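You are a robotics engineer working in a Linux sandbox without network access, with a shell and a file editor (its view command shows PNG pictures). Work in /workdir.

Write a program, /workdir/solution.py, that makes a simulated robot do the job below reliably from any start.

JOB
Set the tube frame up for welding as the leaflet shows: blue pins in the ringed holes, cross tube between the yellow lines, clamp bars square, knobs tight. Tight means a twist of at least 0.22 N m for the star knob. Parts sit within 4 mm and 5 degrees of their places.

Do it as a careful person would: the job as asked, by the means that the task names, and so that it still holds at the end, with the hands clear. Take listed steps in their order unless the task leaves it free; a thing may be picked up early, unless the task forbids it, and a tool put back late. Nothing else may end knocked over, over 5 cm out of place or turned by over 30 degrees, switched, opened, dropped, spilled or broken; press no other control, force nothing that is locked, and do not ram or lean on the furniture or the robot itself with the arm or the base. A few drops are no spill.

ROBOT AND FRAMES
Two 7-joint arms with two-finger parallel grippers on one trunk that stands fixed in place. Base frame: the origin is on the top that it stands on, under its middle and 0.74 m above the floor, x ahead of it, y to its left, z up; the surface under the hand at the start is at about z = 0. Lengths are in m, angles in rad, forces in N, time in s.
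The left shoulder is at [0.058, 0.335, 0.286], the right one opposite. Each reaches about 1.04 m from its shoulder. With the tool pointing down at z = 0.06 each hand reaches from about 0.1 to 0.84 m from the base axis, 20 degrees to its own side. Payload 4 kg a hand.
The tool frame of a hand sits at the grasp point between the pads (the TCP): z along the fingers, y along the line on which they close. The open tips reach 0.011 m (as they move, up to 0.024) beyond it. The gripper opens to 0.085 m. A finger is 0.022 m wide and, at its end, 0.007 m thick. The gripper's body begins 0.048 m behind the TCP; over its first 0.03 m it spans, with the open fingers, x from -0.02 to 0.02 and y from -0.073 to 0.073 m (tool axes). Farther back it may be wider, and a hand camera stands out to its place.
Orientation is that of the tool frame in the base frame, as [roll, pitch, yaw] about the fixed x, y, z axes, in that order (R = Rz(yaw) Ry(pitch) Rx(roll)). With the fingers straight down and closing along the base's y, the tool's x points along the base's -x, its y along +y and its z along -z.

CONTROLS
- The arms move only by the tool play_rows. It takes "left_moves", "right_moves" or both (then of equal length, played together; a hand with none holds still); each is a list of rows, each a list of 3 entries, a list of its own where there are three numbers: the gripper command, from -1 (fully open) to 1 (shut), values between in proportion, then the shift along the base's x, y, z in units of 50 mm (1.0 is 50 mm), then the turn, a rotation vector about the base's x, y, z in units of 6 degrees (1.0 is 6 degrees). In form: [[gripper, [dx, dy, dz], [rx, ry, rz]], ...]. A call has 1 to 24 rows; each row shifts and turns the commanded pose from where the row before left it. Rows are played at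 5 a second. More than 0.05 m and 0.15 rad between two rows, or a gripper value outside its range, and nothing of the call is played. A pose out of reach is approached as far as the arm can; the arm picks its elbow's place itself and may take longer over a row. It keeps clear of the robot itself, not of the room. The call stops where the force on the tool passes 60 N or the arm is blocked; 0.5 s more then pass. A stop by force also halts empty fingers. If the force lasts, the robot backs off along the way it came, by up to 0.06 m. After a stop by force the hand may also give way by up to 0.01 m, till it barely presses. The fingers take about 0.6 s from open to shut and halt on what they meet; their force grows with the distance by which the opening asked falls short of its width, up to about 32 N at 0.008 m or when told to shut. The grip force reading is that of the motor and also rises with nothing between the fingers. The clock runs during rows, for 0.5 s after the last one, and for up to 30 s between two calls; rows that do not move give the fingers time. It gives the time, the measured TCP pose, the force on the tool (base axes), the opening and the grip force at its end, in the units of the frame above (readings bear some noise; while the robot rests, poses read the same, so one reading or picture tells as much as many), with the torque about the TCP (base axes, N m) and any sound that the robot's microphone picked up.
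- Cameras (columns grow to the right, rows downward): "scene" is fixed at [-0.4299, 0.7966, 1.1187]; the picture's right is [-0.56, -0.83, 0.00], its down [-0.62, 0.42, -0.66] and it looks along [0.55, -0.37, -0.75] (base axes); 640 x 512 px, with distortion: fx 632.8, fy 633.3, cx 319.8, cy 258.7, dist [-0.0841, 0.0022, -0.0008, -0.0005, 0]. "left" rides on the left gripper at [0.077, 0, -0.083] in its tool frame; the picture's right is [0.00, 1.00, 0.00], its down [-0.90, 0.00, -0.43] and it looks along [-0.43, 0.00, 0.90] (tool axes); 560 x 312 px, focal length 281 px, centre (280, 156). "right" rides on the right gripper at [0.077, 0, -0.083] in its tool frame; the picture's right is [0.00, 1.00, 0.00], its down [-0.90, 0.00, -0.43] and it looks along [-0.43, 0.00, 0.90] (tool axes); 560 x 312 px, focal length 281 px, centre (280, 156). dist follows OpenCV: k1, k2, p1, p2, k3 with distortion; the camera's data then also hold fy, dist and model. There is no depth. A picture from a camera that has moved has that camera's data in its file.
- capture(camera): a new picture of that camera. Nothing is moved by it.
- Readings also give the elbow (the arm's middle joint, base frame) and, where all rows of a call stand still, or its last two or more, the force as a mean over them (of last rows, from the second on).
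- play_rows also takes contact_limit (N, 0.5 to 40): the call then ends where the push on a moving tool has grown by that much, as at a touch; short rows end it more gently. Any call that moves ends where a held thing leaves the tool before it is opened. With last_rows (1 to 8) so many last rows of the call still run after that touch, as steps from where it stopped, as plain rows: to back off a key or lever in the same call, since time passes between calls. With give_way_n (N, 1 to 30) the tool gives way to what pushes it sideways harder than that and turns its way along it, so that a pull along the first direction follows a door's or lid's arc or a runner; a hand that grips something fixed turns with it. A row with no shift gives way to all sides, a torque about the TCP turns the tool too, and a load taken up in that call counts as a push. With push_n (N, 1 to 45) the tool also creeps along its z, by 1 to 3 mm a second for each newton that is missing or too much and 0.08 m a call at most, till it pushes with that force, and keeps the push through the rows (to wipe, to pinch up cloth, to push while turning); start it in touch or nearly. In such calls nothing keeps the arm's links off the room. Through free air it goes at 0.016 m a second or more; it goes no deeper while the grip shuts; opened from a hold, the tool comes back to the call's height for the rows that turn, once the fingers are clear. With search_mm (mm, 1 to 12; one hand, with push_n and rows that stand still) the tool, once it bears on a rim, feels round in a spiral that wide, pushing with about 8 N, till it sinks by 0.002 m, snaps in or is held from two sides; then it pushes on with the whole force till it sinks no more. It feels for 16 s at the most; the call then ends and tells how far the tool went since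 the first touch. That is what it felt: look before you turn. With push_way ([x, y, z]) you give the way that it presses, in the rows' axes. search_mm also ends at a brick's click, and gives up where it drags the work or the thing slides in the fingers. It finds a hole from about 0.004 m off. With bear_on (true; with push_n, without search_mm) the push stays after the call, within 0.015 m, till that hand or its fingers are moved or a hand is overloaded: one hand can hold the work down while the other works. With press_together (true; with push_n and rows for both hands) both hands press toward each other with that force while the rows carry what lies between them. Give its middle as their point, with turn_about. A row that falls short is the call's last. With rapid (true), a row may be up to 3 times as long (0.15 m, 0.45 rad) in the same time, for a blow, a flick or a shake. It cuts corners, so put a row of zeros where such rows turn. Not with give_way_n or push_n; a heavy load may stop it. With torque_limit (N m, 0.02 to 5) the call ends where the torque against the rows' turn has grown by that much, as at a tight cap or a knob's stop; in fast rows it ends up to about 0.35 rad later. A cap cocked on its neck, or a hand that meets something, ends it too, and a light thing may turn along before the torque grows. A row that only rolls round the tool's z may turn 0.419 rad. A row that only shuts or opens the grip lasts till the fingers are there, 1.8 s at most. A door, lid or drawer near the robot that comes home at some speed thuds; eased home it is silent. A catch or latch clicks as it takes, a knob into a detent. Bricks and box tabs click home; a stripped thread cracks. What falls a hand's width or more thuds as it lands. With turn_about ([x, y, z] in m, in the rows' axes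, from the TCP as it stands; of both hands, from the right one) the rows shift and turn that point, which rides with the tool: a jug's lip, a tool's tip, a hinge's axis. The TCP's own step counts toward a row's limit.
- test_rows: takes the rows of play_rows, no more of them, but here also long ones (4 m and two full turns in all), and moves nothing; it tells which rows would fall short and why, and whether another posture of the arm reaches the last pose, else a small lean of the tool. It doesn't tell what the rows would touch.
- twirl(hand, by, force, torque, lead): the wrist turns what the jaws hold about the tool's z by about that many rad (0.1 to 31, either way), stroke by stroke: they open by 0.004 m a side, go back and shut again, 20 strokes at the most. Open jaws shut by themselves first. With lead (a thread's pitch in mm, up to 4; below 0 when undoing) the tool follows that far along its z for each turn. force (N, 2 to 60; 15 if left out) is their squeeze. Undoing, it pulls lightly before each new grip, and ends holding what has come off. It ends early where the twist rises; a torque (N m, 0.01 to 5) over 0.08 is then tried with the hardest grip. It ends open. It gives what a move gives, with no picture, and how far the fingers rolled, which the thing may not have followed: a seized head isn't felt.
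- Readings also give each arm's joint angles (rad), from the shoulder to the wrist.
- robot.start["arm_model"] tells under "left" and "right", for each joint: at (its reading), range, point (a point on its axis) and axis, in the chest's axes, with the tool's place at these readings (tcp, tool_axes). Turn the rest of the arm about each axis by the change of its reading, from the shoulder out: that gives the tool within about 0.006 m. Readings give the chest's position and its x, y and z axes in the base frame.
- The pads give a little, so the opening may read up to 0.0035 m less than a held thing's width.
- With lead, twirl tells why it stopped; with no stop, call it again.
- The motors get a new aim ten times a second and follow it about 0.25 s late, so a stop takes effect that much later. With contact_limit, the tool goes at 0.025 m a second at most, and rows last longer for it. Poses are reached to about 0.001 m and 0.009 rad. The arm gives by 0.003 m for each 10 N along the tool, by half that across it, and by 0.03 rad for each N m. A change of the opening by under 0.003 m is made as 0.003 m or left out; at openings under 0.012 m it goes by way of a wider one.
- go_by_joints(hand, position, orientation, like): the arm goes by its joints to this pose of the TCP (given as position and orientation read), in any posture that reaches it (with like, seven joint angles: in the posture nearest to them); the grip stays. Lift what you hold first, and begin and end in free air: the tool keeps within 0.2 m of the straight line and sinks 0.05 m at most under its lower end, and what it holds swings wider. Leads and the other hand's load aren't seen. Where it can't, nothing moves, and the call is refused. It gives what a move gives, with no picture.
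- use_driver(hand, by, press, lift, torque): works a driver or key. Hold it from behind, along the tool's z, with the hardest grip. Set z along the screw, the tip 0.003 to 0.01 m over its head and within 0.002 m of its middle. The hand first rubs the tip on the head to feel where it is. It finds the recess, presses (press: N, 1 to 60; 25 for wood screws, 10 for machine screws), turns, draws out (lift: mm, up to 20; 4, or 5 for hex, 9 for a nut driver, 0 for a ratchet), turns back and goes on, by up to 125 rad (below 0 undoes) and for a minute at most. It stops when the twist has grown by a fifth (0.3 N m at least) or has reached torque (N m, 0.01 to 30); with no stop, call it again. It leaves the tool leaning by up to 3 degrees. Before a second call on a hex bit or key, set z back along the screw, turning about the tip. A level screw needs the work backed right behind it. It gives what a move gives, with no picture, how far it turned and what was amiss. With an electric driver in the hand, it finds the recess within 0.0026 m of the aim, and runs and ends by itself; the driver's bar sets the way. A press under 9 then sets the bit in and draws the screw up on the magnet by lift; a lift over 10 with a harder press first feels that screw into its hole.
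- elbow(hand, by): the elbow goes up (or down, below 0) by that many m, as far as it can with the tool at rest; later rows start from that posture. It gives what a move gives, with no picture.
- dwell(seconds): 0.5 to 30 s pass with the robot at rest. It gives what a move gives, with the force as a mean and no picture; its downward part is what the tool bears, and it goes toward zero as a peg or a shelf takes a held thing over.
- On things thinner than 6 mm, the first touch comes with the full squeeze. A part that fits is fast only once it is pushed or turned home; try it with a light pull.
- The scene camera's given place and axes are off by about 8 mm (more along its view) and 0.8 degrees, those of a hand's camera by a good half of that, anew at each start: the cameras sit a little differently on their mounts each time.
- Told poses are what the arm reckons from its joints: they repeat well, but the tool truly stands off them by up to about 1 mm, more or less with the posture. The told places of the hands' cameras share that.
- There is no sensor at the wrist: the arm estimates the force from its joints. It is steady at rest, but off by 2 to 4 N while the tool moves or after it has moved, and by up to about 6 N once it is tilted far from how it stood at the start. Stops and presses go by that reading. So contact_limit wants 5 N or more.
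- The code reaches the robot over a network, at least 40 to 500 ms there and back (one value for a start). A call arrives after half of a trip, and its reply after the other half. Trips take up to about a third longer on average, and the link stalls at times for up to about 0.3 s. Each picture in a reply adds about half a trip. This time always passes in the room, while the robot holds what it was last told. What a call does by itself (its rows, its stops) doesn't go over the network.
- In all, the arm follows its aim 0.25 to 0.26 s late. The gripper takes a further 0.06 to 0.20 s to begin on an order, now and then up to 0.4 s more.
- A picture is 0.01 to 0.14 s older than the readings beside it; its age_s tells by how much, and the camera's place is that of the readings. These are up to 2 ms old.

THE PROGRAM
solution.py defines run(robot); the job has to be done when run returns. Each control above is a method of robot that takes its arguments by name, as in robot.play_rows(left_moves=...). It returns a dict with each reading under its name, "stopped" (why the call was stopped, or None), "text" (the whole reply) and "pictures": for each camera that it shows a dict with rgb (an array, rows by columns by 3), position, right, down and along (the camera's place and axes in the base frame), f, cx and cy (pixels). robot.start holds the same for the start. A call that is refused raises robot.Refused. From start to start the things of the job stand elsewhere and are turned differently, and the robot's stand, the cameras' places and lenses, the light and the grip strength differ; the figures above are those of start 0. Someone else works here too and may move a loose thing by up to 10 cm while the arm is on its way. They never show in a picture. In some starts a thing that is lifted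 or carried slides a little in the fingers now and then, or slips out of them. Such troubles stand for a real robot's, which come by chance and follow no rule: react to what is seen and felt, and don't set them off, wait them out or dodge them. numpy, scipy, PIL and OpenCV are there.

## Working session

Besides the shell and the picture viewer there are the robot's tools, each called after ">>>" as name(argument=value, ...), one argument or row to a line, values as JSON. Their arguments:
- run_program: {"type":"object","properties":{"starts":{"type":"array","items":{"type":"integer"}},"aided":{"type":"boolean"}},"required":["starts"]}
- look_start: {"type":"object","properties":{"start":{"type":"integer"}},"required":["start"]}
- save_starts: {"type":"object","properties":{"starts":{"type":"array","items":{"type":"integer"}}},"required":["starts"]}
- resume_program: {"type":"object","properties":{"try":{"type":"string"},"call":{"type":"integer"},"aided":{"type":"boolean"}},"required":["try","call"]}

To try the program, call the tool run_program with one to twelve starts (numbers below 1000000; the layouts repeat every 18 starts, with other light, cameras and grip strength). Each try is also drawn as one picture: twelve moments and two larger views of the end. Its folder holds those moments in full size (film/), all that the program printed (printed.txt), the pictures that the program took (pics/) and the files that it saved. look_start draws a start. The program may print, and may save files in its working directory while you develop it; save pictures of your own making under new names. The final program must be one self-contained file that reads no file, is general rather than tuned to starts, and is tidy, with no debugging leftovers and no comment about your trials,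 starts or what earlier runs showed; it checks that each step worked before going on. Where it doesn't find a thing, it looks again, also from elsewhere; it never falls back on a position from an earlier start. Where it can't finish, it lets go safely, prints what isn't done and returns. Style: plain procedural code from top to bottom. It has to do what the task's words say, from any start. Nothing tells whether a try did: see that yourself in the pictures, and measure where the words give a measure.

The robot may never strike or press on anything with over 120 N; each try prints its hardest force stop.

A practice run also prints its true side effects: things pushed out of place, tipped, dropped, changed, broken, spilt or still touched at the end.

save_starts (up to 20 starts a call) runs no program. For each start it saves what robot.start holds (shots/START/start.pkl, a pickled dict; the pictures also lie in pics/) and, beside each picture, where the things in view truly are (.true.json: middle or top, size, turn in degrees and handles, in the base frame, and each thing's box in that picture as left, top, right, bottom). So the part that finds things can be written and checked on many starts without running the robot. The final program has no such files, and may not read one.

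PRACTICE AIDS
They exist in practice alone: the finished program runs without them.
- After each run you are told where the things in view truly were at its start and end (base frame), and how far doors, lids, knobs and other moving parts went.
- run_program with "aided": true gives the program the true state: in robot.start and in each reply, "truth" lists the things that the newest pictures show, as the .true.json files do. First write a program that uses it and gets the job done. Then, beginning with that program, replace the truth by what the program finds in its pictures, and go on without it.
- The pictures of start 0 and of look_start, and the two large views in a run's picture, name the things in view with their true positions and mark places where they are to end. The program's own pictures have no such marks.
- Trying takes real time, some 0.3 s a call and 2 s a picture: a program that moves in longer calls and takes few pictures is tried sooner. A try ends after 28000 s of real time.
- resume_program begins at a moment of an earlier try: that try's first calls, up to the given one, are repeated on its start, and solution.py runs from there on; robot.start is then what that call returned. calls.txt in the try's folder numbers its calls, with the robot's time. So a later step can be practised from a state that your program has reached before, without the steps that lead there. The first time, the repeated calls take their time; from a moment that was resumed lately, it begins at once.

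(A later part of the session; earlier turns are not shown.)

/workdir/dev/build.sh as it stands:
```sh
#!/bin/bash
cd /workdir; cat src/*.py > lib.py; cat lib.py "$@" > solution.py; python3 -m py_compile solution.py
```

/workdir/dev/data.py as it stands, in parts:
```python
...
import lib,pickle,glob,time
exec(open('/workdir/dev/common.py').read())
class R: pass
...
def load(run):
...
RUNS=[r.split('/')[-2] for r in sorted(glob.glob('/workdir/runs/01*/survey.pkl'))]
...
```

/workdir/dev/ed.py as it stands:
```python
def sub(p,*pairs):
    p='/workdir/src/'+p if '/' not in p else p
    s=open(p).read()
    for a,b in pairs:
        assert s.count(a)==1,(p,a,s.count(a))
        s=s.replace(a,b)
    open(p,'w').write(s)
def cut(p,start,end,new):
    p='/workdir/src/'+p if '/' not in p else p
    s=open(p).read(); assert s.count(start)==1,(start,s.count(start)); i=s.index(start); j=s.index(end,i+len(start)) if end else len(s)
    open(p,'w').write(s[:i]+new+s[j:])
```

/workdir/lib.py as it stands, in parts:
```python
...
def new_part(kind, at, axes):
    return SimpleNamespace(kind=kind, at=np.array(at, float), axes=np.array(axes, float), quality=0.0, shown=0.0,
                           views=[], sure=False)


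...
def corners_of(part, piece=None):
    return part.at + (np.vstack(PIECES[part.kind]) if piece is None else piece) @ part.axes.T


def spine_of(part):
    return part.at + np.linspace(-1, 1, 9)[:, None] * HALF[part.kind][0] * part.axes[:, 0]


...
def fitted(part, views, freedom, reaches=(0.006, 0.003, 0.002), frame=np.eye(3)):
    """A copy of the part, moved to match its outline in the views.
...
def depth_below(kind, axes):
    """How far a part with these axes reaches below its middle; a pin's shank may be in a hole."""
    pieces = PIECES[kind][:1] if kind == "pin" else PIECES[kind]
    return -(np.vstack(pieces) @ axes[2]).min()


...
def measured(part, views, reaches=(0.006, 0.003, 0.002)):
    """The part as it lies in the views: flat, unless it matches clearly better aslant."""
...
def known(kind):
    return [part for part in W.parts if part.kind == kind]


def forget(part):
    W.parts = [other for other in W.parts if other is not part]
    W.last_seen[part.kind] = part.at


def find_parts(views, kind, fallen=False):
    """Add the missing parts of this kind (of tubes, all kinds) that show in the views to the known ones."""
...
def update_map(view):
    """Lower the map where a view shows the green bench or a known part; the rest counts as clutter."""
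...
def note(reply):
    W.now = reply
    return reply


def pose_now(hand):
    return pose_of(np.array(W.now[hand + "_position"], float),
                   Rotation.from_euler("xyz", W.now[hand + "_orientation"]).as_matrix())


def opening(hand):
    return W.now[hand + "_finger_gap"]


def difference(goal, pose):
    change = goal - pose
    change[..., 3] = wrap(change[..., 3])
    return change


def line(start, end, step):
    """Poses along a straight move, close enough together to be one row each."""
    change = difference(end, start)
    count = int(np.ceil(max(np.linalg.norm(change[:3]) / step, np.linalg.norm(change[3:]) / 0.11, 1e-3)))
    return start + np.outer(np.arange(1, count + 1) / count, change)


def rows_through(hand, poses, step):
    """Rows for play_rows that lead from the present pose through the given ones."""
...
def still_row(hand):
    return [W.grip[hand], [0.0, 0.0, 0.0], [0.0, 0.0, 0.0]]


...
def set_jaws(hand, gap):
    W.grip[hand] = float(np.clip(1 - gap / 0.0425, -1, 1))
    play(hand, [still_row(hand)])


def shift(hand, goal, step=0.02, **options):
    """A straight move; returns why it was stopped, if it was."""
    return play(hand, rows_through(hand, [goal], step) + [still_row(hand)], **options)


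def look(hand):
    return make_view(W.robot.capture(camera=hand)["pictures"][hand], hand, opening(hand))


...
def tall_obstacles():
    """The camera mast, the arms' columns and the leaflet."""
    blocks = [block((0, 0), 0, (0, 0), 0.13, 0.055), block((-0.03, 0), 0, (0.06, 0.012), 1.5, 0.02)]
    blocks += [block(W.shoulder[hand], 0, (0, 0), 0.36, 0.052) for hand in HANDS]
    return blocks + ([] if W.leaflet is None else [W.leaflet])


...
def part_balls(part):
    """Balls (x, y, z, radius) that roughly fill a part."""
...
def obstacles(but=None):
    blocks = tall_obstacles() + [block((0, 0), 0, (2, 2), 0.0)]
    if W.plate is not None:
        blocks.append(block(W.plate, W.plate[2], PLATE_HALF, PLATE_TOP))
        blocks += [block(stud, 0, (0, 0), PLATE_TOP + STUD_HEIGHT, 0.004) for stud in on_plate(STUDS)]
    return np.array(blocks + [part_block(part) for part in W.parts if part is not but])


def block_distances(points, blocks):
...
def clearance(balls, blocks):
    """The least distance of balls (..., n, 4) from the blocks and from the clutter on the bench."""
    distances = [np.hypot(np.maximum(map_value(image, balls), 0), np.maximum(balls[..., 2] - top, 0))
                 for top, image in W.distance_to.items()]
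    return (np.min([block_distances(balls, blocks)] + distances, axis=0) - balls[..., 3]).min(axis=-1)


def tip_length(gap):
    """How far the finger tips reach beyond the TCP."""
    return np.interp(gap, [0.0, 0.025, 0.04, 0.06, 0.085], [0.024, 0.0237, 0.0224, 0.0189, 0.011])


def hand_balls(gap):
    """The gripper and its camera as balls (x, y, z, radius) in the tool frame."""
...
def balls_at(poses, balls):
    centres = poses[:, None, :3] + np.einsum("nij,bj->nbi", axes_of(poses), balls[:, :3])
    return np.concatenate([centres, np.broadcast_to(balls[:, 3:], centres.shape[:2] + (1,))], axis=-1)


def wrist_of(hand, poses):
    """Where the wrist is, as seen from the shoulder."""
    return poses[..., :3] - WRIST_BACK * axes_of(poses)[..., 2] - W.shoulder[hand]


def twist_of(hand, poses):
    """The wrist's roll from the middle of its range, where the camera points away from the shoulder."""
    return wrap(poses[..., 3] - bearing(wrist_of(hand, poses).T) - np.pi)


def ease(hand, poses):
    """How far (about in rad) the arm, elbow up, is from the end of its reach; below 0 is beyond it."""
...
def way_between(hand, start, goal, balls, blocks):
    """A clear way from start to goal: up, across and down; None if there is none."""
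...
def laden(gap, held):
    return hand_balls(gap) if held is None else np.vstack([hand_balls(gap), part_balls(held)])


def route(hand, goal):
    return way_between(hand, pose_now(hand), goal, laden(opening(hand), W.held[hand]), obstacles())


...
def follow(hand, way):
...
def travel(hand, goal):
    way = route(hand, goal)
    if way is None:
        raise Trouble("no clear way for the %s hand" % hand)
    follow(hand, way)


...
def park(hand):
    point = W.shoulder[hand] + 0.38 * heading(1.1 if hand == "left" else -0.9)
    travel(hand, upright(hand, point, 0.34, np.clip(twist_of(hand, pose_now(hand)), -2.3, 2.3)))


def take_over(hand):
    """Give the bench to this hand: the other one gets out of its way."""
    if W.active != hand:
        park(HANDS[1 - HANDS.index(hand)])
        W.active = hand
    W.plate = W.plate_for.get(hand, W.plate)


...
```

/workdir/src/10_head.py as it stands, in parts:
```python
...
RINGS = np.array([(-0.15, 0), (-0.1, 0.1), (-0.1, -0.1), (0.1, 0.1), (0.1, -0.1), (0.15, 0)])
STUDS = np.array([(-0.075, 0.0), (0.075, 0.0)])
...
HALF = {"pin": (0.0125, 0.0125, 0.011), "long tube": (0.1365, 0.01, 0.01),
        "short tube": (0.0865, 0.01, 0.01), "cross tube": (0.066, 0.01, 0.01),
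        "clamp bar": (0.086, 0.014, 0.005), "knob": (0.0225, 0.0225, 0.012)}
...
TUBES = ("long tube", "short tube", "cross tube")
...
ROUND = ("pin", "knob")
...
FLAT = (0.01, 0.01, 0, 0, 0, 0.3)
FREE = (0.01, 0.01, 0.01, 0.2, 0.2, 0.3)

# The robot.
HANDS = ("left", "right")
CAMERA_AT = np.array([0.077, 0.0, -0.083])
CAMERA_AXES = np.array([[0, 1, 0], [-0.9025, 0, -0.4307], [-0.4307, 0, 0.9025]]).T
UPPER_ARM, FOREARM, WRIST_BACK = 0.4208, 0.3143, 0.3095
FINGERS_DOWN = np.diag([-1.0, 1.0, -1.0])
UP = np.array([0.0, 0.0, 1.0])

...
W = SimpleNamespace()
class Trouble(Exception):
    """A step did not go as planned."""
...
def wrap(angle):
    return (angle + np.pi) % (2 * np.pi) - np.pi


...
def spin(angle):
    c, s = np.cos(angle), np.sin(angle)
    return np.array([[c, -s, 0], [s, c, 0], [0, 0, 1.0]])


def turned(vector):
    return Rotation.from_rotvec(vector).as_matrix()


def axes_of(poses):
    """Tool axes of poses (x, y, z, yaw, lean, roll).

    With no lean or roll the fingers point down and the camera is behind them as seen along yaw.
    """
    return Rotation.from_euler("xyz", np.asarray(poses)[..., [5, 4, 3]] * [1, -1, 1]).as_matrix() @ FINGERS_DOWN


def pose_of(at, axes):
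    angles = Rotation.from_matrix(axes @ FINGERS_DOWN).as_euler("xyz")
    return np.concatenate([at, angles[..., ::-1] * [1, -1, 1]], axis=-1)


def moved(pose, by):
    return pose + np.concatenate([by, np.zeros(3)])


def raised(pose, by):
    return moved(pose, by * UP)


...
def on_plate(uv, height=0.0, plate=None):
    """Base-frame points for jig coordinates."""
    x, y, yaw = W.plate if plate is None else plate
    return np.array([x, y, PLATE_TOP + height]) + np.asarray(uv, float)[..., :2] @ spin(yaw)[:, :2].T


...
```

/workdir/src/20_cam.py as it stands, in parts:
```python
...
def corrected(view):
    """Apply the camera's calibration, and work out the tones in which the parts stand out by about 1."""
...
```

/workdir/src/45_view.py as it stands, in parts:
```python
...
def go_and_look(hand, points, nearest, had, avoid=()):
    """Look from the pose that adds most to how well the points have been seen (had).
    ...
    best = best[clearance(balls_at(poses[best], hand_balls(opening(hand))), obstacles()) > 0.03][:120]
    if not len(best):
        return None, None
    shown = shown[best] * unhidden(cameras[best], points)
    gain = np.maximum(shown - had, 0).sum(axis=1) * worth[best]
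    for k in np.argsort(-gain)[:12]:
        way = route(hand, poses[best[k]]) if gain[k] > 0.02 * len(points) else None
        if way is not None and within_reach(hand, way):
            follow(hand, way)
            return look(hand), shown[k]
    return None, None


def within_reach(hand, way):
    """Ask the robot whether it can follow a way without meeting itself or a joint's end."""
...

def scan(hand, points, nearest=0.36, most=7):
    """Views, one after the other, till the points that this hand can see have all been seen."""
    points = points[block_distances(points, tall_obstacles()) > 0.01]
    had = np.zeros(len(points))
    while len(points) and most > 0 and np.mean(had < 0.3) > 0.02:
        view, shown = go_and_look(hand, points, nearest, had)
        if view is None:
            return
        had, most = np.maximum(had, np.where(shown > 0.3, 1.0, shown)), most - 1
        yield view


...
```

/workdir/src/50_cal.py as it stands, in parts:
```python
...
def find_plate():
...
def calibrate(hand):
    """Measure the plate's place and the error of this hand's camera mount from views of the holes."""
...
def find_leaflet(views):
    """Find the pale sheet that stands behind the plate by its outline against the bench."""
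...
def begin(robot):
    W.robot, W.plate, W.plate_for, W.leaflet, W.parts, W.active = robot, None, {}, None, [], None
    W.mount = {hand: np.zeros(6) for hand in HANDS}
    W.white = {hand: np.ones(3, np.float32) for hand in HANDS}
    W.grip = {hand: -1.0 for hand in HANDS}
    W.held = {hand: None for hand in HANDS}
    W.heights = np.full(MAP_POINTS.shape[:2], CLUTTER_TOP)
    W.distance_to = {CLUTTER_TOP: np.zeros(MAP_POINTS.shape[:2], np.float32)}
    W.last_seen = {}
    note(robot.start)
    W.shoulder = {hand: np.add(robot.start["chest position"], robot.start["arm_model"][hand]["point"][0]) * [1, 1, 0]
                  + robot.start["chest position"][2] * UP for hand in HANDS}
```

```bash
cd /workdir; cat > src/60_grip.py <<'E'


# ---------------------------------------------------------------- choosing how to hold a part

def grips_for(kind):
    """The ways to hold a part: the tool's place and axes in the part's frame, the width held, and a cost."""
    faces = [(0, 0)] + {"pin": [(0, np.pi)], "knob": [(0, np.pi)], "cross tube": []}.get(kind, [(np.pi / 2, 0), (-np.pi / 2, 0)])
    yaws = {"pin": (0,), "knob": (np.pi / 2, -np.pi / 2, 0, np.pi)}.get(kind, (0, np.pi))
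    leans = (0, 0.2, 0.4, 0.55) + ((0.8, 1.02, 1.15) if kind in ROUND else ())
    offsets = {"long tube": (0, 0.025, 0.05), "short tube": (0, 0.03, 0.042), "cross tube": (0, 0.02),
               "clamp bar": (0, 0.025, 0.05)}.get(kind, (0,))
    above = {"pin": (0.004, 0.007), "knob": (0.007, 0.004), "clamp bar": (0.002,)}.get(kind, (0.004,))
    grips = []
    for face, yaw, lean, offset, rise in itertools.product(faces, yaws, both_ways(leans), both_ways(offsets), above):
        frame, axes = turned([*face, 0]), axes_of([0, 0, 0, yaw, lean, 0])
        _, width, height = np.abs(HALF[kind] @ frame)
        if kind == "knob":
            width, offset = 0.0213, 0.0014 * frame[0, 0] * abs(np.sin(yaw)) + 0.0045 * frame[0, 0] * abs(np.cos(yaw))
        middle, tips = rise / 2, rise - height + 0.011 * abs(np.sin(lean))
        at = [offset, 0, middle] + axes[:, 2] * ((middle - tips) / np.cos(lean) - tip_length(2 * width))
        near_end = HALF[kind][0] - offset * np.cos(yaw + np.pi)
        camera = at + axes @ [0.082, 0, -0.088]
        if kind in ROUND or camera[2] > 0.055 or abs(camera[0]) > HALF[kind][0] + 0.04:
            cost = (0.8 * lean ** 2 + 6 * abs(offset) + 0.1 * (rise != above[0]) + 0.3 * (kind == "knob") * abs(np.cos(yaw))
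                    + 0.3 * (kind == "short tube" and near_end > 0.075))
            grips.append((frame @ at, frame @ axes, round(2 * width, 4), cost))
    return SimpleNamespace(**dict(zip(("at", "axes", "width", "cost"), map(np.array, zip(*grips)))))


def both_ways(values):
    return sorted({side * value for value in values for side in (-1, 1)})


def alike_turns(kind, setting_down):
    """The turns about its own z that make no difference to a part."""
    count = {"pin": 16, "knob": 16 if setting_down else 5, "long tube": 1, "short tube": 1}.get(kind, 2)
    return np.array([spin(2 * np.pi * k / count) for k in range(count)])


def hold_costs(hand, part, lying, setting_down, play):
    """For each grip and alike turn: the tool's pose on a part, and what it costs (inf where it can't be had).

    lying is the known part that is meant, and so no obstacle; play is how much wider the jaws stand.
    """
    grips, frames = W.grips[part.kind], part.axes @ alike_turns(part.kind, setting_down)
    at, axes = part.at + np.einsum("sij,gj->gsi", frames, grips.at), frames @ grips.axes[:, None]
    poses, costs = np.zeros(at.shape[:2] + (6,)), np.full(at.shape[:2], np.inf)
    blocks = obstacles(lying)
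    blocks = blocks[[block_distances(part.at, other[None]) < 0.33 for other in blocks]]
    for width in np.unique(grips.width):
        some = (axes[..., 2, 2] < -0.35) & (np.abs(axes[..., 2, 1]) < 0.85) & (grips.width == width)[:, None]
        if not some.any():
            continue
        poses[some] = pose_of(at[some], axes[some])
        reach = np.full(some.shape, -1.0)
        reach[some] = np.minimum(ease(hand, poses[some]), ease(hand, raised(poses[some], HOVER)))
        some &= reach > 0.03
        if not some.any():
            continue
        low, over, high = (clearance(balls_at(raised(poses[some], rise), hand_balls(width + play)), blocks)
                           for rise in (0, 0.006, HOVER))
        cost = (3 * np.maximum(0.35 - reach[some], 0) + 120 * np.maximum(0.0075 - over, 0) + 20 * np.maximum(0.02 - high, 0)
                + 1.5 * (1 + axes[some][:, 2, 2]) + 3 * np.abs(axes[some][:, 2, 1]) + refused_cost(hand, poses[some]))
        costs[some] = np.where((low > 0.001) & (high > 0.004), cost, np.inf)
    return poses, costs


def refused_cost(hand, poses):
    """A cost for being like a pose at which this arm has failed."""
    cost = np.zeros(len(poses))
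    for pose in W.refused[hand]:
        apart = np.linalg.norm(wrist_of(hand, poses) - wrist_of(hand, pose), axis=1) / 0.07
        cost += 1.5 * np.exp(-apart ** 2 - (wrap(poses[:, 3] - pose[3]) / 0.8) ** 2)
    return cost


def best_move(hand, part, picks, target, screwed=False):
    """The cheapest way for this hand to take a part and set it down as the target; None if there is none."""
    grips, (pick_poses, pick_costs) = W.grips[part.kind], picks
    put_poses, put_costs = hold_costs(hand, target, part, True, RELEASE_PLAY)
    if screwed:
        put_costs[grips.axes[:, 2, 2] > -0.999] = np.inf
    roll = np.abs(twist_of(hand, pick_poses.reshape(-1, 6)).reshape(pick_costs.shape)[:, :, None]
                  - twist_of(hand, put_poses.reshape(-1, 6)).reshape(put_costs.shape)[:, None])
    total = grips.cost[:, None, None] + pick_costs[:, :, None] + put_costs[:, None] + 0.04 * roll
    grip, pick, put = np.unravel_index(np.argmin(total), total.shape)
    if np.isinf(total.min()):
        return None
    return SimpleNamespace(hand=hand, part=part, grip=grip, pick=pick_poses[grip, pick], put=put_poses[grip, put],
                           target=target, cost=total.min() + 0.15 * (hand != W.active))


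def direct_moves(part, place, play):
    moves = [best_move(hand, part, hold_costs(hand, part, part, False, play), target_of(place, hand), place.kind == "knob")
             for hand in HANDS]
    return [move for move in moves if move]


def resting_poses(part):
    """Poses on free spots of the bench in which a part may be set down, to be taken anew."""
    spots = on_plate([(u, v) for u in np.arange(-0.48, 0.49, 0.04) for v in np.arange(-0.32, 0.2, 0.04)]) * [1, 1, 0]
    blocks = np.array([other for other in obstacles(part) if other[5] > 0])
    room = clearance(np.pad(spots + 0.005 * UP, ((0, 0), (0, 1)))[:, None], blocks)
    chosen = []
    for k in np.argsort(np.linalg.norm(spots - on_plate((0, 0)), axis=1) - np.minimum(room, 0.09)):
        if room[k] > 0.05 and all(np.linalg.norm(spots[k] - spot) > 0.1 for spot in chosen):
            chosen.append(spots[k])
    ways = [np.eye(3)] if part.kind in ROUND else [spin(W.plate[2] + k * np.pi / 4) for k in range(8)]
    if part.kind in ROUND and part.axes[2, 2] < -0.3:
        ways = [spin(k * np.pi / 4) @ turned([0, -np.pi / 2, 0]) for k in range(8)]
    for spot, axes in itertools.product(chosen[:7], ways):
        rest = new_part(part.kind, spot + UP * (depth_below(part.kind, axes) + 0.016 * (part.kind == "pin") * axes[2, 2]), axes)
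        if clearance(part_balls(rest), blocks) > 0.012:
            yield rest


def detour_moves(part, place, play):
    """Moves to a free spot from which the part can then be taken to its place."""
    picks, moves = {hand: hold_costs(hand, part, part, False, play) for hand in HANDS}, []
    for rest in resting_poses(part):
        first = [best_move(hand, part, picks[hand], rest) for hand in HANDS if np.isfinite(picks[hand][1]).any()]
        first = [move for move in first if move]
        onward = direct_moves(rest, place, PICK_PLAY) if first else []
        for move in first if onward else []:
            move.cost += min(other.cost for other in onward)
            moves.append(move)
        if len(moves) > 8:
            break
    return moves


def can_do(move):
    """Whether there is a clear way for a move, and the robot says that it can follow it."""
    hand, grips = move.hand, W.grips[move.part.kind]
    take_over(hand)
    over_pick, over_put = raised(move.pick, HOVER), raised(move.put, HOVER)
    there = route(hand, over_pick)
    if there is None or not within_reach(hand, np.vstack([there, move.pick])):
        W.refused[hand].append(move.pick)
        return False
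    balls = laden(grips.width[move.grip], as_held(move.part.kind, move.grip))
    if way_between(hand, over_pick, over_put, balls, obstacles(move.part)) is None:
        W.refused[hand] += [move.pick, move.put]
        return False
    return True


def as_held(kind, grip):
    """A part in the tool's frame, in this grip."""
    at, axes = W.grips[kind].at[grip], W.grips[kind].axes[grip]
    return new_part(kind, -at @ axes, axes.T)


def choose_move(parts, place):
    """A move that takes one of the parts to the place, or else nearer to that."""
    for moves_for, play in itertools.product((direct_moves, detour_moves), (PICK_PLAY, 0.008)):
        for _ in range(6):
            moves = [move for part in parts for move in moves_for(part, place, play)]
            if not moves:
                break
            move = min(moves, key=lambda move: move.cost)
            move.play, move.place = play, place if moves_for is direct_moves else None
            if can_do(move):
                return move
    raise Trouble("no way was found to take a %s to its place" % place.kind)
E
cat > src/65_move.py <<'E'


# ---------------------------------------------------------------- picking up and setting down

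def settle(hand, goal):
    """Shift to a pose, and again while the hand stays off it."""
    for gain in (1.0, 1.0, 0.6, 0.6, 0.6):
        miss = difference(goal, pose_now(hand))
        if np.linalg.norm(miss[:2]) < 0.0004 and abs(miss[2]) < 0.001 and np.abs(miss[3:]).max() < 0.008:
            return
        stop = shift(hand, pose_now(hand) + gain * miss, 0.015)
        if stop:
            raise Trouble("the %s hand was stopped: %s" % (hand, stop))


def feel_to(hand, goal, step, force):
    """Move gently toward a pose till something is felt; returns how far off the hand is then."""
    for _ in range(3):
        before = pose_now(hand)
        stop = shift(hand, goal, step, contact_limit=force)
        if stop and "left the tool" in stop:
            raise Trouble("the part slipped out of the %s hand" % hand)
        if not stop or np.linalg.norm((pose_now(hand) - before)[:3]) < 0.0015:
            break
    return np.linalg.norm((goal - pose_now(hand))[:3])


def pose_to_hold(part, held, near):
    """The tool pose closest to near at which the held part would lie as this one does."""
    turns = np.array([spin(np.radians(k)) for k in range(360)]) if part.kind == "pin" else alike_turns(part.kind, False)
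    if part.kind == "knob" and not part.views:
        turns = np.array([spin(np.radians(k)) for k in range(360)])
    axes = part.axes @ turns @ held.axes.T
    axes = axes[np.argmax(np.einsum("nij,ij->n", axes, axes_of(near)))]
    return pose_of(part.at - axes @ held.at, axes)


def held_in_room(hand):
    pose, held = pose_now(hand), W.held[hand]
    return new_part(held.kind, pose[:3] + axes_of(pose) @ held.at, axes_of(pose) @ held.axes)


def set_held(hand, part):
    pose = pose_now(hand)
    W.held[hand] = new_part(part.kind, (part.at - pose[:3]) @ axes_of(pose), axes_of(pose).T @ part.axes)


def look_again(hand, part):
    """Measure a part once more from right above it, since someone may have moved it."""
    view = look(hand)
    seen = fitted(part, [view], FLAT)
    if seen.quality < 0.65 or np.linalg.norm(seen.at - part.at) > 0.005:
        forget(part)
        find_parts([view], part.kind)
        raise Trouble("the %s is no longer where it was" % part.kind)
    part.at, part.axes = seen.at, seen.axes
    update_map(view)


def pick_up(move):
    hand, part = move.hand, move.part
    held, width = as_held(part.kind, move.grip), W.grips[part.kind].width[move.grip]
    set_jaws(hand, width + move.play)
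    travel(hand, raised(move.pick, HOVER))
    look_again(hand, part)
    pose = pose_to_hold(part, held, move.pick)
    settle(hand, raised(pose, corners_of(part)[:, 2].max() - pose[2] + tip_length(width) + 0.006))
    if feel_to(hand, pose, 0.005, 12) > 0.003:
        part.sure = False
        W.refused[hand].append(move.pick)
        raise Trouble("the fingers met something beside the %s" % part.kind)
    set_jaws(hand, 0.0)
    if abs(opening(hand) - width) > 0.003:
        part.sure = False
        raise Trouble("the %s was not gripped" % part.kind)
    forget(part)
    set_held(hand, part)
    W.held[hand].at[1] = held.at[1]
    W.held[hand].axes = held.axes
    follow(hand, line(pose_now(hand), raised(pose_now(hand), HOVER), 0.012))


def measure_in_hand(hand):
    """Find how the held part sits between the fingers, where it may have slid or swung."""
    view, part, axes = look(hand), held_in_room(hand), axes_of(pose_now(hand))
    seen = fitted(part, [view], (0.005, 0.0005, 0.002, 0.005, 0.05, 0.005), frame=axes)
    if seen.quality > 0.6:
        set_held(hand, seen)


def set_down(move):
    """Carry the held part to its target, lower it till it rests, and let go."""
    hand, target, place = move.hand, move.target, move.place
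    aside = np.zeros(3) if place is None else spin(W.plate[2]) @ place.aside
    travel(hand, raised(move.put, HOVER))
    measure_in_hand(hand)
    goal = pose_to_hold(target, W.held[hand], move.put)
    rim = 0.002 if place is None else RIM[target.kind]
    settle(hand, raised(moved(goal, aside), rim + 0.004))
    if place is not None and place.kind == "knob":
        screw_on(hand, goal)
    else:
        lower(hand, moved(goal, aside))
        if aside.any():
            feel_to(hand, moved(goal, -0.3 * aside), 0.001, 12)
    part = held_in_room(hand)
    set_jaws(hand, W.grips[target.kind].width[move.grip] + RELEASE_PLAY)
    W.held[hand] = None
    W.parts.append(part)
    follow(hand, line(pose_now(hand), raised(pose_now(hand), HOVER), 0.02))
    return part


def lower(hand, goal):
    """Lower the held part onto its seat, feeling round for it if the part lands on a rim."""
    feel_to(hand, raised(goal, -0.002), 0.002, 10)
    if pose_now(hand)[2] > goal[2] + 0.002:
        play(hand, [still_row(hand)] * 3, push_n=14, search_mm=5, push_way=[0, 0, -1])
        feel_to(hand, np.concatenate([pose_now(hand)[:2], goal[2:] - [0.002, 0, 0, 0]]), 0.002, 10)
    if pose_now(hand)[2] > goal[2] + 0.003:
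        raise Trouble("the %s would not go down into its place" % W.held[hand].kind)


def screw_on(hand, goal):
    """Set the held knob on its stud and turn it till it is tight."""
    feel_to(hand, raised(goal, RIM["knob"] - 0.004), 0.002, 10)
    for _ in range(7):
        stop = note(W.robot.twirl(hand=hand, by=15, lead=KNOB_PITCH, torque=KNOB_TORQUE))["stopped"]
        if stop:
            break
    if not stop or "torque asked" not in stop or pose_now(hand)[2] > goal[2] + 0.004:
        raise Trouble("the knob did not come tight: %s" % stop)
E
cat > src/70_job.py <<'E'


# ---------------------------------------------------------------- the job

def job_places():
    """The parts' places on the jig, in the leaflet's order."""
    def place(kind, uv, height, yaw=0.0, aside=(0.0, 0.0)):
        return SimpleNamespace(kind=kind, uv=uv, height=height, yaw=yaw, aside=np.append(aside, 0), part=None, tries=0)

    return ([place("pin", ring, 0.011) for ring in RINGS]
            + [place("long tube", (0, side * 0.0775), 0.01, np.pi * (side < 0), (0, -side * 0.0025)) for side in (1, -1)]
            + [place("short tube", (side * 0.1275, 0), 0.01, -side * np.pi / 2) for side in (1, -1)]
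            + [place("cross tube", (0, 0), 0.01, np.pi / 2)]
            + [place("clamp bar", stud, 0.025, np.pi / 2) for stud in STUDS]
            + [place("knob", stud, 0.042) for stud in STUDS])


def target_of(place, hand):
    plate = W.plate_for[hand]
    return new_part(place.kind, on_plate(place.uv, place.height, plate), spin(plate[2] + place.yaw))


def loose(kind):
    return [part for part in known(kind) if not any(place.part is part for place in W.places)]


def close_views(hand, points, count, avoid=()):
    """Views of points from close by, each from another side."""
    views = list(avoid)
    for _ in range(count):
        view, _ = go_and_look(hand, points, 0.21, np.zeros(len(points)), views)
        if view is not None:
            views.append(view)
    return views[len(avoid):]


def examine(part):
    """Work out afresh how a part lies from two close views; it is forgotten if they don't show it."""
    for hand in sorted(HANDS, key=lambda hand: hand != W.active):
        take_over(hand)
        views = close_views(hand, spine_of(part), 2)
        if len(views) == 2:
            break
    forget(part)
    first, seen = len(W.parts), measured(part, views)
    if seen.quality < 0.9 or seen.shown < 0.8:
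        find_parts(views, part.kind, fallen=True)
    if seen.quality > 0.7 and all(other.quality < seen.quality for other in W.parts[first:] if other.kind == part.kind):
        W.parts[first:] = [seen]
    for other in W.parts[first:]:
        other.sure = len(other.views) == 2 and other.quality > 0.7
    W.parts[first:] = [other for other in W.parts[first:] if other.sure]


def around(point, radius):
    points = np.array([(x, y, 0) for x in np.linspace(-1, 1, 7) for y in np.linspace(-1, 1, 7) if np.hypot(x, y) < 1.1])
    return points * radius + [point[0], point[1], 0.025]


def search(kind):
    """Look for a part: round where one was last, then on its side of the bench, then everywhere."""
    own = "left" if kind in TUBES else "right"
    areas = [(W.active, around(W.last_seen[kind], radius), nearest)
             for radius, nearest in ((0.11, 0.27), (0.24, 0.34)) if kind in W.last_seen]
    areas += [(own, bench_points(*SIDE[own]), 0.3)]
    areas += [(hand, bench_points(*span, -0.4, 0.42), 0.33) for hand, span in (("right", (-0.2, 0.7)), ("left", (-0.7, 0.3)))]
    for hand, points, nearest in areas:
        take_over(hand)
        views = []
        for fallen in (False, True):
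            views += scan(hand, points, nearest, views)
            find_parts(views, kind, fallen)
            for part in loose(kind):
                examine(part)
            if loose(kind):
                return
    raise Trouble("no %s was found" % kind)


def misplacement(part, target):
    """How far a part is off: along, across and up (m), and its turn (rad)."""
    turn = 0.0 if part.kind in ROUND else np.arcsin(np.linalg.norm(np.cross(part.axes[:, 0], target.axes[:, 0])))
    return np.abs(np.append((part.at - target.at) @ target.axes, turn))


def check_place(place, part, views):
    """Look at a part that should be in its place, and note whether it is."""
    hand = W.active
    target = target_of(place, hand)
    exact = place.kind == "long tube" and place.tries < 3 and not any(other.part for other in W.places if other.kind == "short tube")
    limit = (0.0008, 0.0015, 0.0025, 0.012) if exact else (0.003, 0.003, 0.003, 0.05)
    start = new_part(part.kind, target.at, part.axes if part.kind == "knob" else target.axes)
    W.parts = [other for other in W.parts if other is not part]
    for more in range(3):
        turns = np.arange(5) * 0.25 if part.kind == "knob" else [0.0]
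        seen = max((fitted(new_part(start.kind, start.at, spin(turn) @ start.axes), views, SEATED) for turn in turns), key=quality)
        clear = seen.quality > 0.7 and seen.shown > (0.85 if exact else 0.3)
        if clear and ((misplacement(seen, target) < limit).all() or len(views) > 1) or more == 2:
            break
        W.parts.append(part)
        views = views + close_views(hand, spine_of(target), 1, views[1:])
        W.parts.pop()
    place.part = seen if clear and (misplacement(seen, target) < limit).all() else None
    seen.sure = clear
    W.parts.append(seen if clear else part)


def fill(place):
    """Do the next thing toward filling a place."""
    if not loose(place.kind):
        search(place.kind)
    parts = loose(place.kind)
    unsure = [part for part in parts if not part.sure]
    if unsure:
        return examine(unsure[0])
    there = [part for part in parts if np.linalg.norm(part.at - on_plate(place.uv, place.height)) < 0.04]
    move = choose_move(there or parts, place)
    pick_up(move)
    part = set_down(move)
    if move.place:
        place.tries += 1
        check_place(place, part, [look(move.hand)])


def recover(hand):
    """Get a hand free after trouble: what it holds is set down, and it is lifted clear."""
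    if W.held[hand] is not None:
        part = held_in_room(hand)
        W.last_seen[part.kind] = part.at
        if opening(hand) > 0.006 and W.grip[hand] > 0.9:
            feel_to(hand, raised(pose_now(hand), -part.at[2]), 0.004, 8)
            W.parts.append(held_in_room(hand))
        W.held[hand] = None
    set_jaws(hand, max(opening(hand) + 0.01, 0.03) if W.grip[hand] > 0.9 else opening(hand))
    shift(hand, raised(pose_now(hand), max(0.14 - pose_now(hand)[2], 0.0)))


def survey():
    take_over("right")
    first = find_plate()
    for hand in ("right", "left"):
        take_over(hand)
        views = calibrate(hand)
        if W.leaflet is None:
            W.leaflet = find_leaflet(views + [corrected(first)])
        for view in views:
            update_map(view)
        views = views[:1] + scan(hand, bench_points(*SIDE[hand]))
        for kind in ("long tube",) if hand == "left" else ("pin", "clamp bar", "knob"):
            find_parts(views, kind)


def run(robot):
    begin(robot)
    survey()
    for _ in range(70):
        waiting = [place for place in W.places if place.part is None]
        if not waiting:
            break
        try:
            fill(waiting[0])
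        except Trouble as trouble:
            print(trouble)
            recover(W.active)
    park(W.active)
E
python3 - <<'E'
import sys; sys.path.insert(0,'/workdir/dev')
from ed import *
sub('10_head.py',('''FREE = (0.01, 0.01, 0.01, 0.2, 0.2, 0.3)
''','''FREE = (0.01, 0.01, 0.01, 0.2, 0.2, 0.3)
SEATED = (0.01, 0.01, 0.0003, 0.002, 0.002, 0.2)

# Handling: how far above its seat a part can meet a rim, and the jaws' play round a part.
RIM = {"pin": 0.016, "long tube": 0.022, "short tube": 0.022, "cross tube": 0.02, "clamp bar": 0.026, "knob": 0.016}
HOVER = 0.07
PICK_PLAY, RELEASE_PLAY = 0.016, 0.012
KNOB_PITCH, KNOB_TORQUE = 1.25, 0.3
'''),('''HANDS = ("left", "right")
''','''HANDS = ("left", "right")
SIDE = {"left": (-0.6, -0.19), "right": (0.19, 0.6)}
'''))
cut('45_view.py','def scan(',None,'''def scan(hand, points, nearest=0.36, avoid=()):
    """Views, one after the other, till the points that this hand can see have all been seen."""
    points = points[block_distances(points, tall_obstacles()) > 0.01]
    had, views = np.zeros(len(points)), []
    while len(views) < 9 and np.sum(had < 0.3) > 0.02 * len(points):
        view, shown = go_and_look(hand, points, nearest, had, avoid)
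        if view is None:
            break
        had = np.maximum(had, np.where(shown > 0.3, 1.0, shown))
        views.append(view)
    return views


def bench_points(u_from, u_to, v_from=-0.22, v_to=0.33):
    points = on_plate([(u, v) for u in np.arange(u_from, u_to + 0.01, 0.045) for v in np.arange(v_from, v_to, 0.045)])
    return points * [1, 1, 0] + 0.02 * UP
''')
sub('45_view.py',('''            follow(hand, way)
            return look(hand), shown[k]''','''            stop = play(hand, rows_through(hand, way, 0.04) + [still_row(hand)] * 2)
            if stop:
                raise Trouble("the %s hand was stopped: %s" % (hand, stop))
            return look(hand), shown[k]'''))
sub('50_cal.py',('''    W.last_seen = {}
''','''    W.last_seen = {}
    W.refused = {hand: [] for hand in HANDS}
    W.grips = {kind: grips_for(kind) for kind in HALF}
    W.places = job_places()
'''))
E
cat > dev/p1.py <<'E'
import sys; sys.path.insert(0,'/workdir/dev')
from data import *
np.set_printoptions(precision=2,suppress=True)
for r in RUNS:
    o,t=load(r); W.parts=t; W.active='right'
    for h in HANDS:
        for v in sum(o[h],[]): update_map(v)
    s=r
    for pl in W.places:
        t0=time.time(); ps=loose(pl.kind); ms=[m for p in ps for m in direct_moves(p,pl,PICK_PLAY)]; tag=''
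        if not ms: ms=[m for p in ps for m in direct_moves(p,pl,.008)]; tag='narrow'
        if not ms: ms=[m for p in ps for m in detour_moves(p,pl,PICK_PLAY)]; tag='detour'
        if not ms: s+=f' | {pl.kind} NONE'; continue
        m=min(ms,key=lambda m:m.cost); W.active=m.hand
        way=way_between(m.hand,raised(m.pick,HOVER),raised(m.put,HOVER),laden(W.grips[pl.kind].width[m.grip],as_held(pl.kind,m.grip)),obstacles(m.part))
        s+=f' | {pl.kind[:2]} {m.hand[0]} {tag} c{m.cost:.1f} l{m.pick[4]:.1f} x{as_held(pl.kind,m.grip).at[0]*1000:.0f} {"NOWAY" if way is None else round(way[:,2].max(),2)} {time.time()-t0:.0f}s'
        forget(m.part); pl.part=target_of(pl,m.hand); W.parts.append(pl.part)
    print(s)
print({k:len(g.cost) for k,g in W.grips.items()})
E
dev/build.sh; python3 dev/p1.py
```

```text
010_start18 | pi r  c0.1 l-0.2 x-0 0.14 1s | pi r  c0.1 l-0.2 x-0 0.14 0s | pi r  c0.0 l-0.0 x0 0.13 0s | pi r  c0.0 l-0.0 x0 0.13 0s | pi r  c0.1 l-0.2 x-0 0.14 0s | pi r  c0.1 l0.2 x0 0.14 0s | lo l  c0.8 l-0.0 x0 0.13 0s | lo l  c0.2 l0.2 x0 0.14 0s | sh l  c1.0 l0.6 x-25 0.14 0s | sh l  c0.6 l0.4 x-27 0.14 0s | cross tube NONE | cl l  c0.2 l0.2 x0 0.15 0s | cl r  c0.3 l0.2 x0 0.15 0s | kn r  c0.0 l-0.0 x0 0.16 1s | kn l  c0.5 l-0.0 x0 0.16 0s
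010_start19 | pi r  c0.1 l-0.2 x-0 0.14 1s | pi r  c0.1 l-0.2 x-0 0.14 0s | pi r  c0.1 l-0.2 x-0 0.14 0s | pi r  c0.1 l-0.2 x-0 0.14 0s | pi r  c0.1 l-0.2 x-0 0.14 0s | pi r  c0.1 l0.2 x0 0.14 0s | lo l  c0.3 l-0.0 x0 0.13 0s | lo l  c0.2 l-0.2 x-0 0.14 0s | sh l  c0.3 l-0.0 x-42 0.13 0s | sh l  c0.6 l0.2 x-41 0.14 0s | cr l  c0.1 l0.2 x0 0.14 0s | cl l  c0.1 l0.2 x0 0.15 0s | cl r  c0.6 l0.4 x0 0.15 0s | kn r  c0.0 l-0.0 x0 0.16 1s | kn r  c0.0 l-0.0 x0 0.16 0s
010_start21 | pi r  c0.1 l-0.2 x-0 0.14 1s | pi r  c0.1 l-0.2 x-0 0.14 0s | pi r  c0.0 l-0.0 x0 0.13 0s | pi r  c0.1 l0.2 x0 0.14 0s | pi r  c0.1 l0.2 x0 0.14 0s | pi r  c0.1 l-0.2 x-0 0.14 0s | lo l  c0.2 l-0.2 x-0 0.14 0s | lo l  c0.3 l0.2 x0 0.14 0s | sh l  c0.9 l0.4 x-27 0.14 0s | sh l  c0.4 l0.2 x-41 0.14 0s | cr l  c0.1 l0.2 x0 0.14 0s | cl l  c0.2 l0.2 x0 0.15 0s | cl r  c0.2 l-0.0 x0 0.15 0s | kn r  c0.0 l-0.0 x0 0.16 1s | kn r  c0.0 l-0.0 x0 0.16 0s
010_start23 | pi r  c0.2 l0.2 x0 0.14 1s | pi r  c0.1 l0.2 x0 0.14 0s | pi r  c0.2 l0.2 x0 0.14 0s | pi l  c0.2 l-0.0 x0 0.13 0s | pi l  c0.1 l0.2 x0 0.14 0s | pi l  c0.1 l-0.0 x0 0.13 0s | lo l  c0.1 l-0.0 x0 0.13 0s | lo l  c0.4 l0.4 x1 0.14 0s | sh l  c0.3 l-0.0 x-42 0.13 0s | sh l  c0.3 l-0.0 x-42 0.13 0s | cr l narrow c2.1 l0.5 x-16 0.14 0s | cl l  c0.1 l-0.0 x0 0.15 0s | cl l  c0.5 l0.2 x-49 0.15 0s | kn l  c0.0 l-0.0 x0 0.16 1s | kn l  c0.9 l-0.0 x0 0.16 0s
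010_start24 | pi r  c0.1 l0.2 x0 0.14 1s | pi r  c0.1 l0.2 x0 0.14 0s | pi l  c0.2 l0.2 x0 0.14 0s | pi l  c0.0 l-0.0 x0 0.13 0s | pi l  c0.1 l0.2 x0 0.14 0s | pi l  c0.1 l0.2 x0 0.14 0s | lo l  c0.1 l-0.0 x0 0.13 0s | lo l  c0.4 l0.4 x1 0.14 0s | sh l  c0.4 l-0.0 x-42 0.13 0s | sh l  c0.3 l-0.0 x-42 0.13 0s | cr l  c0.1 l0.2 x0 0.14 0s | cl l  c0.1 l0.2 x0 0.34 0s | cl l  c0.1 l0.2 x0 0.17 0s | kn l  c0.0 l-0.0 x0 0.16 1s | kn l  c0.2 l-0.0 x0 0.16 0s
010_start25 | pi r  c0.1 l0.2 x0 0.14 1s | pi r  c0.1 l0.2 x0 0.14 0s | pi l  c0.2 l0.2 x0 0.14 0s | pi l  c0.0 l-0.0 x0 0.13 0s | pi l  c0.2 l0.2 x0 0.14 0s | pi l  c0.1 l-0.2 x-0 0.14 0s | lo l  c0.1 l-0.0 x0 0.13 0s | lo l  c0.4 l0.4 x1 0.14 0s | sh l  c0.5 l-0.0 x-42 0.13 0s | sh l  c0.3 l-0.0 x-42 0.13 0s | cr l  c0.2 l0.2 x0 0.14 0s | cl l  c0.2 l-0.0 x0 0.34 0s | cl l  c0.3 l0.2 x0 0.15 0s | kn l  c0.0 l-0.0 x0 0.16 1s | kn l narrow c0.7 l-0.0 x0 0.16 1s
{'pin': 52, 'long tube': 186, 'short tube': 198, 'cross tube': 42, 'clamp bar': 194, 'knob': 208}
```

```bash
cd /workdir; wc -l src/*.py dev/*; cat dev/build.sh; cat dev/ed.py
```

```text
   134 src/10_head.py
   162 src/20_cam.py
   158 src/25_parts.py
   231 src/27_find.py
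    66 src/30_arm.py
   198 src/40_plan.py
    85 src/45_view.py
    91 src/50_cal.py
   165 src/60_grip.py
   132 src/65_move.py
   165 src/70_job.py
    34 dev/ba.py
    29 dev/base0.py
     2 dev/build.sh
     8 dev/common.py
    34 dev/data.py
    11 dev/ed.py
    16 dev/f1.py
    25 dev/f2.py
    21 dev/f3.py
    30 dev/meas.py
    13 dev/mont.py
    19 dev/p1.py
    19 dev/plates.py
    17 dev/ring0.py
    19 dev/sheet.py
    41 dev/t1.py
    34 dev/t2.py
    46 dev/t3.py
    45 dev/t4.py
    31 dev/t5.py
    28 dev/where.py
  2109 total
#!/bin/bash
cd /workdir; cat src/*.py > lib.py; cat lib.py "$@" > solution.py; python3 -m py_compile solution.py
def sub(p,*pairs):
    p='/workdir/src/'+p if '/' not in p else p
    s=open(p).read()
    for a,b in pairs:
        assert s.count(a)==1,(p,a,s.count(a))
        s=s.replace(a,b)
    open(p,'w').write(s)
def cut(p,start,end,new):
    p='/workdir/src/'+p if '/' not in p else p
    s=open(p).read(); assert s.count(start)==1,(start,s.count(start)); i=s.index(start); j=s.index(end,i+len(start)) if end else len(s)
    open(p,'w').write(s[:i]+new+s[j:])
```

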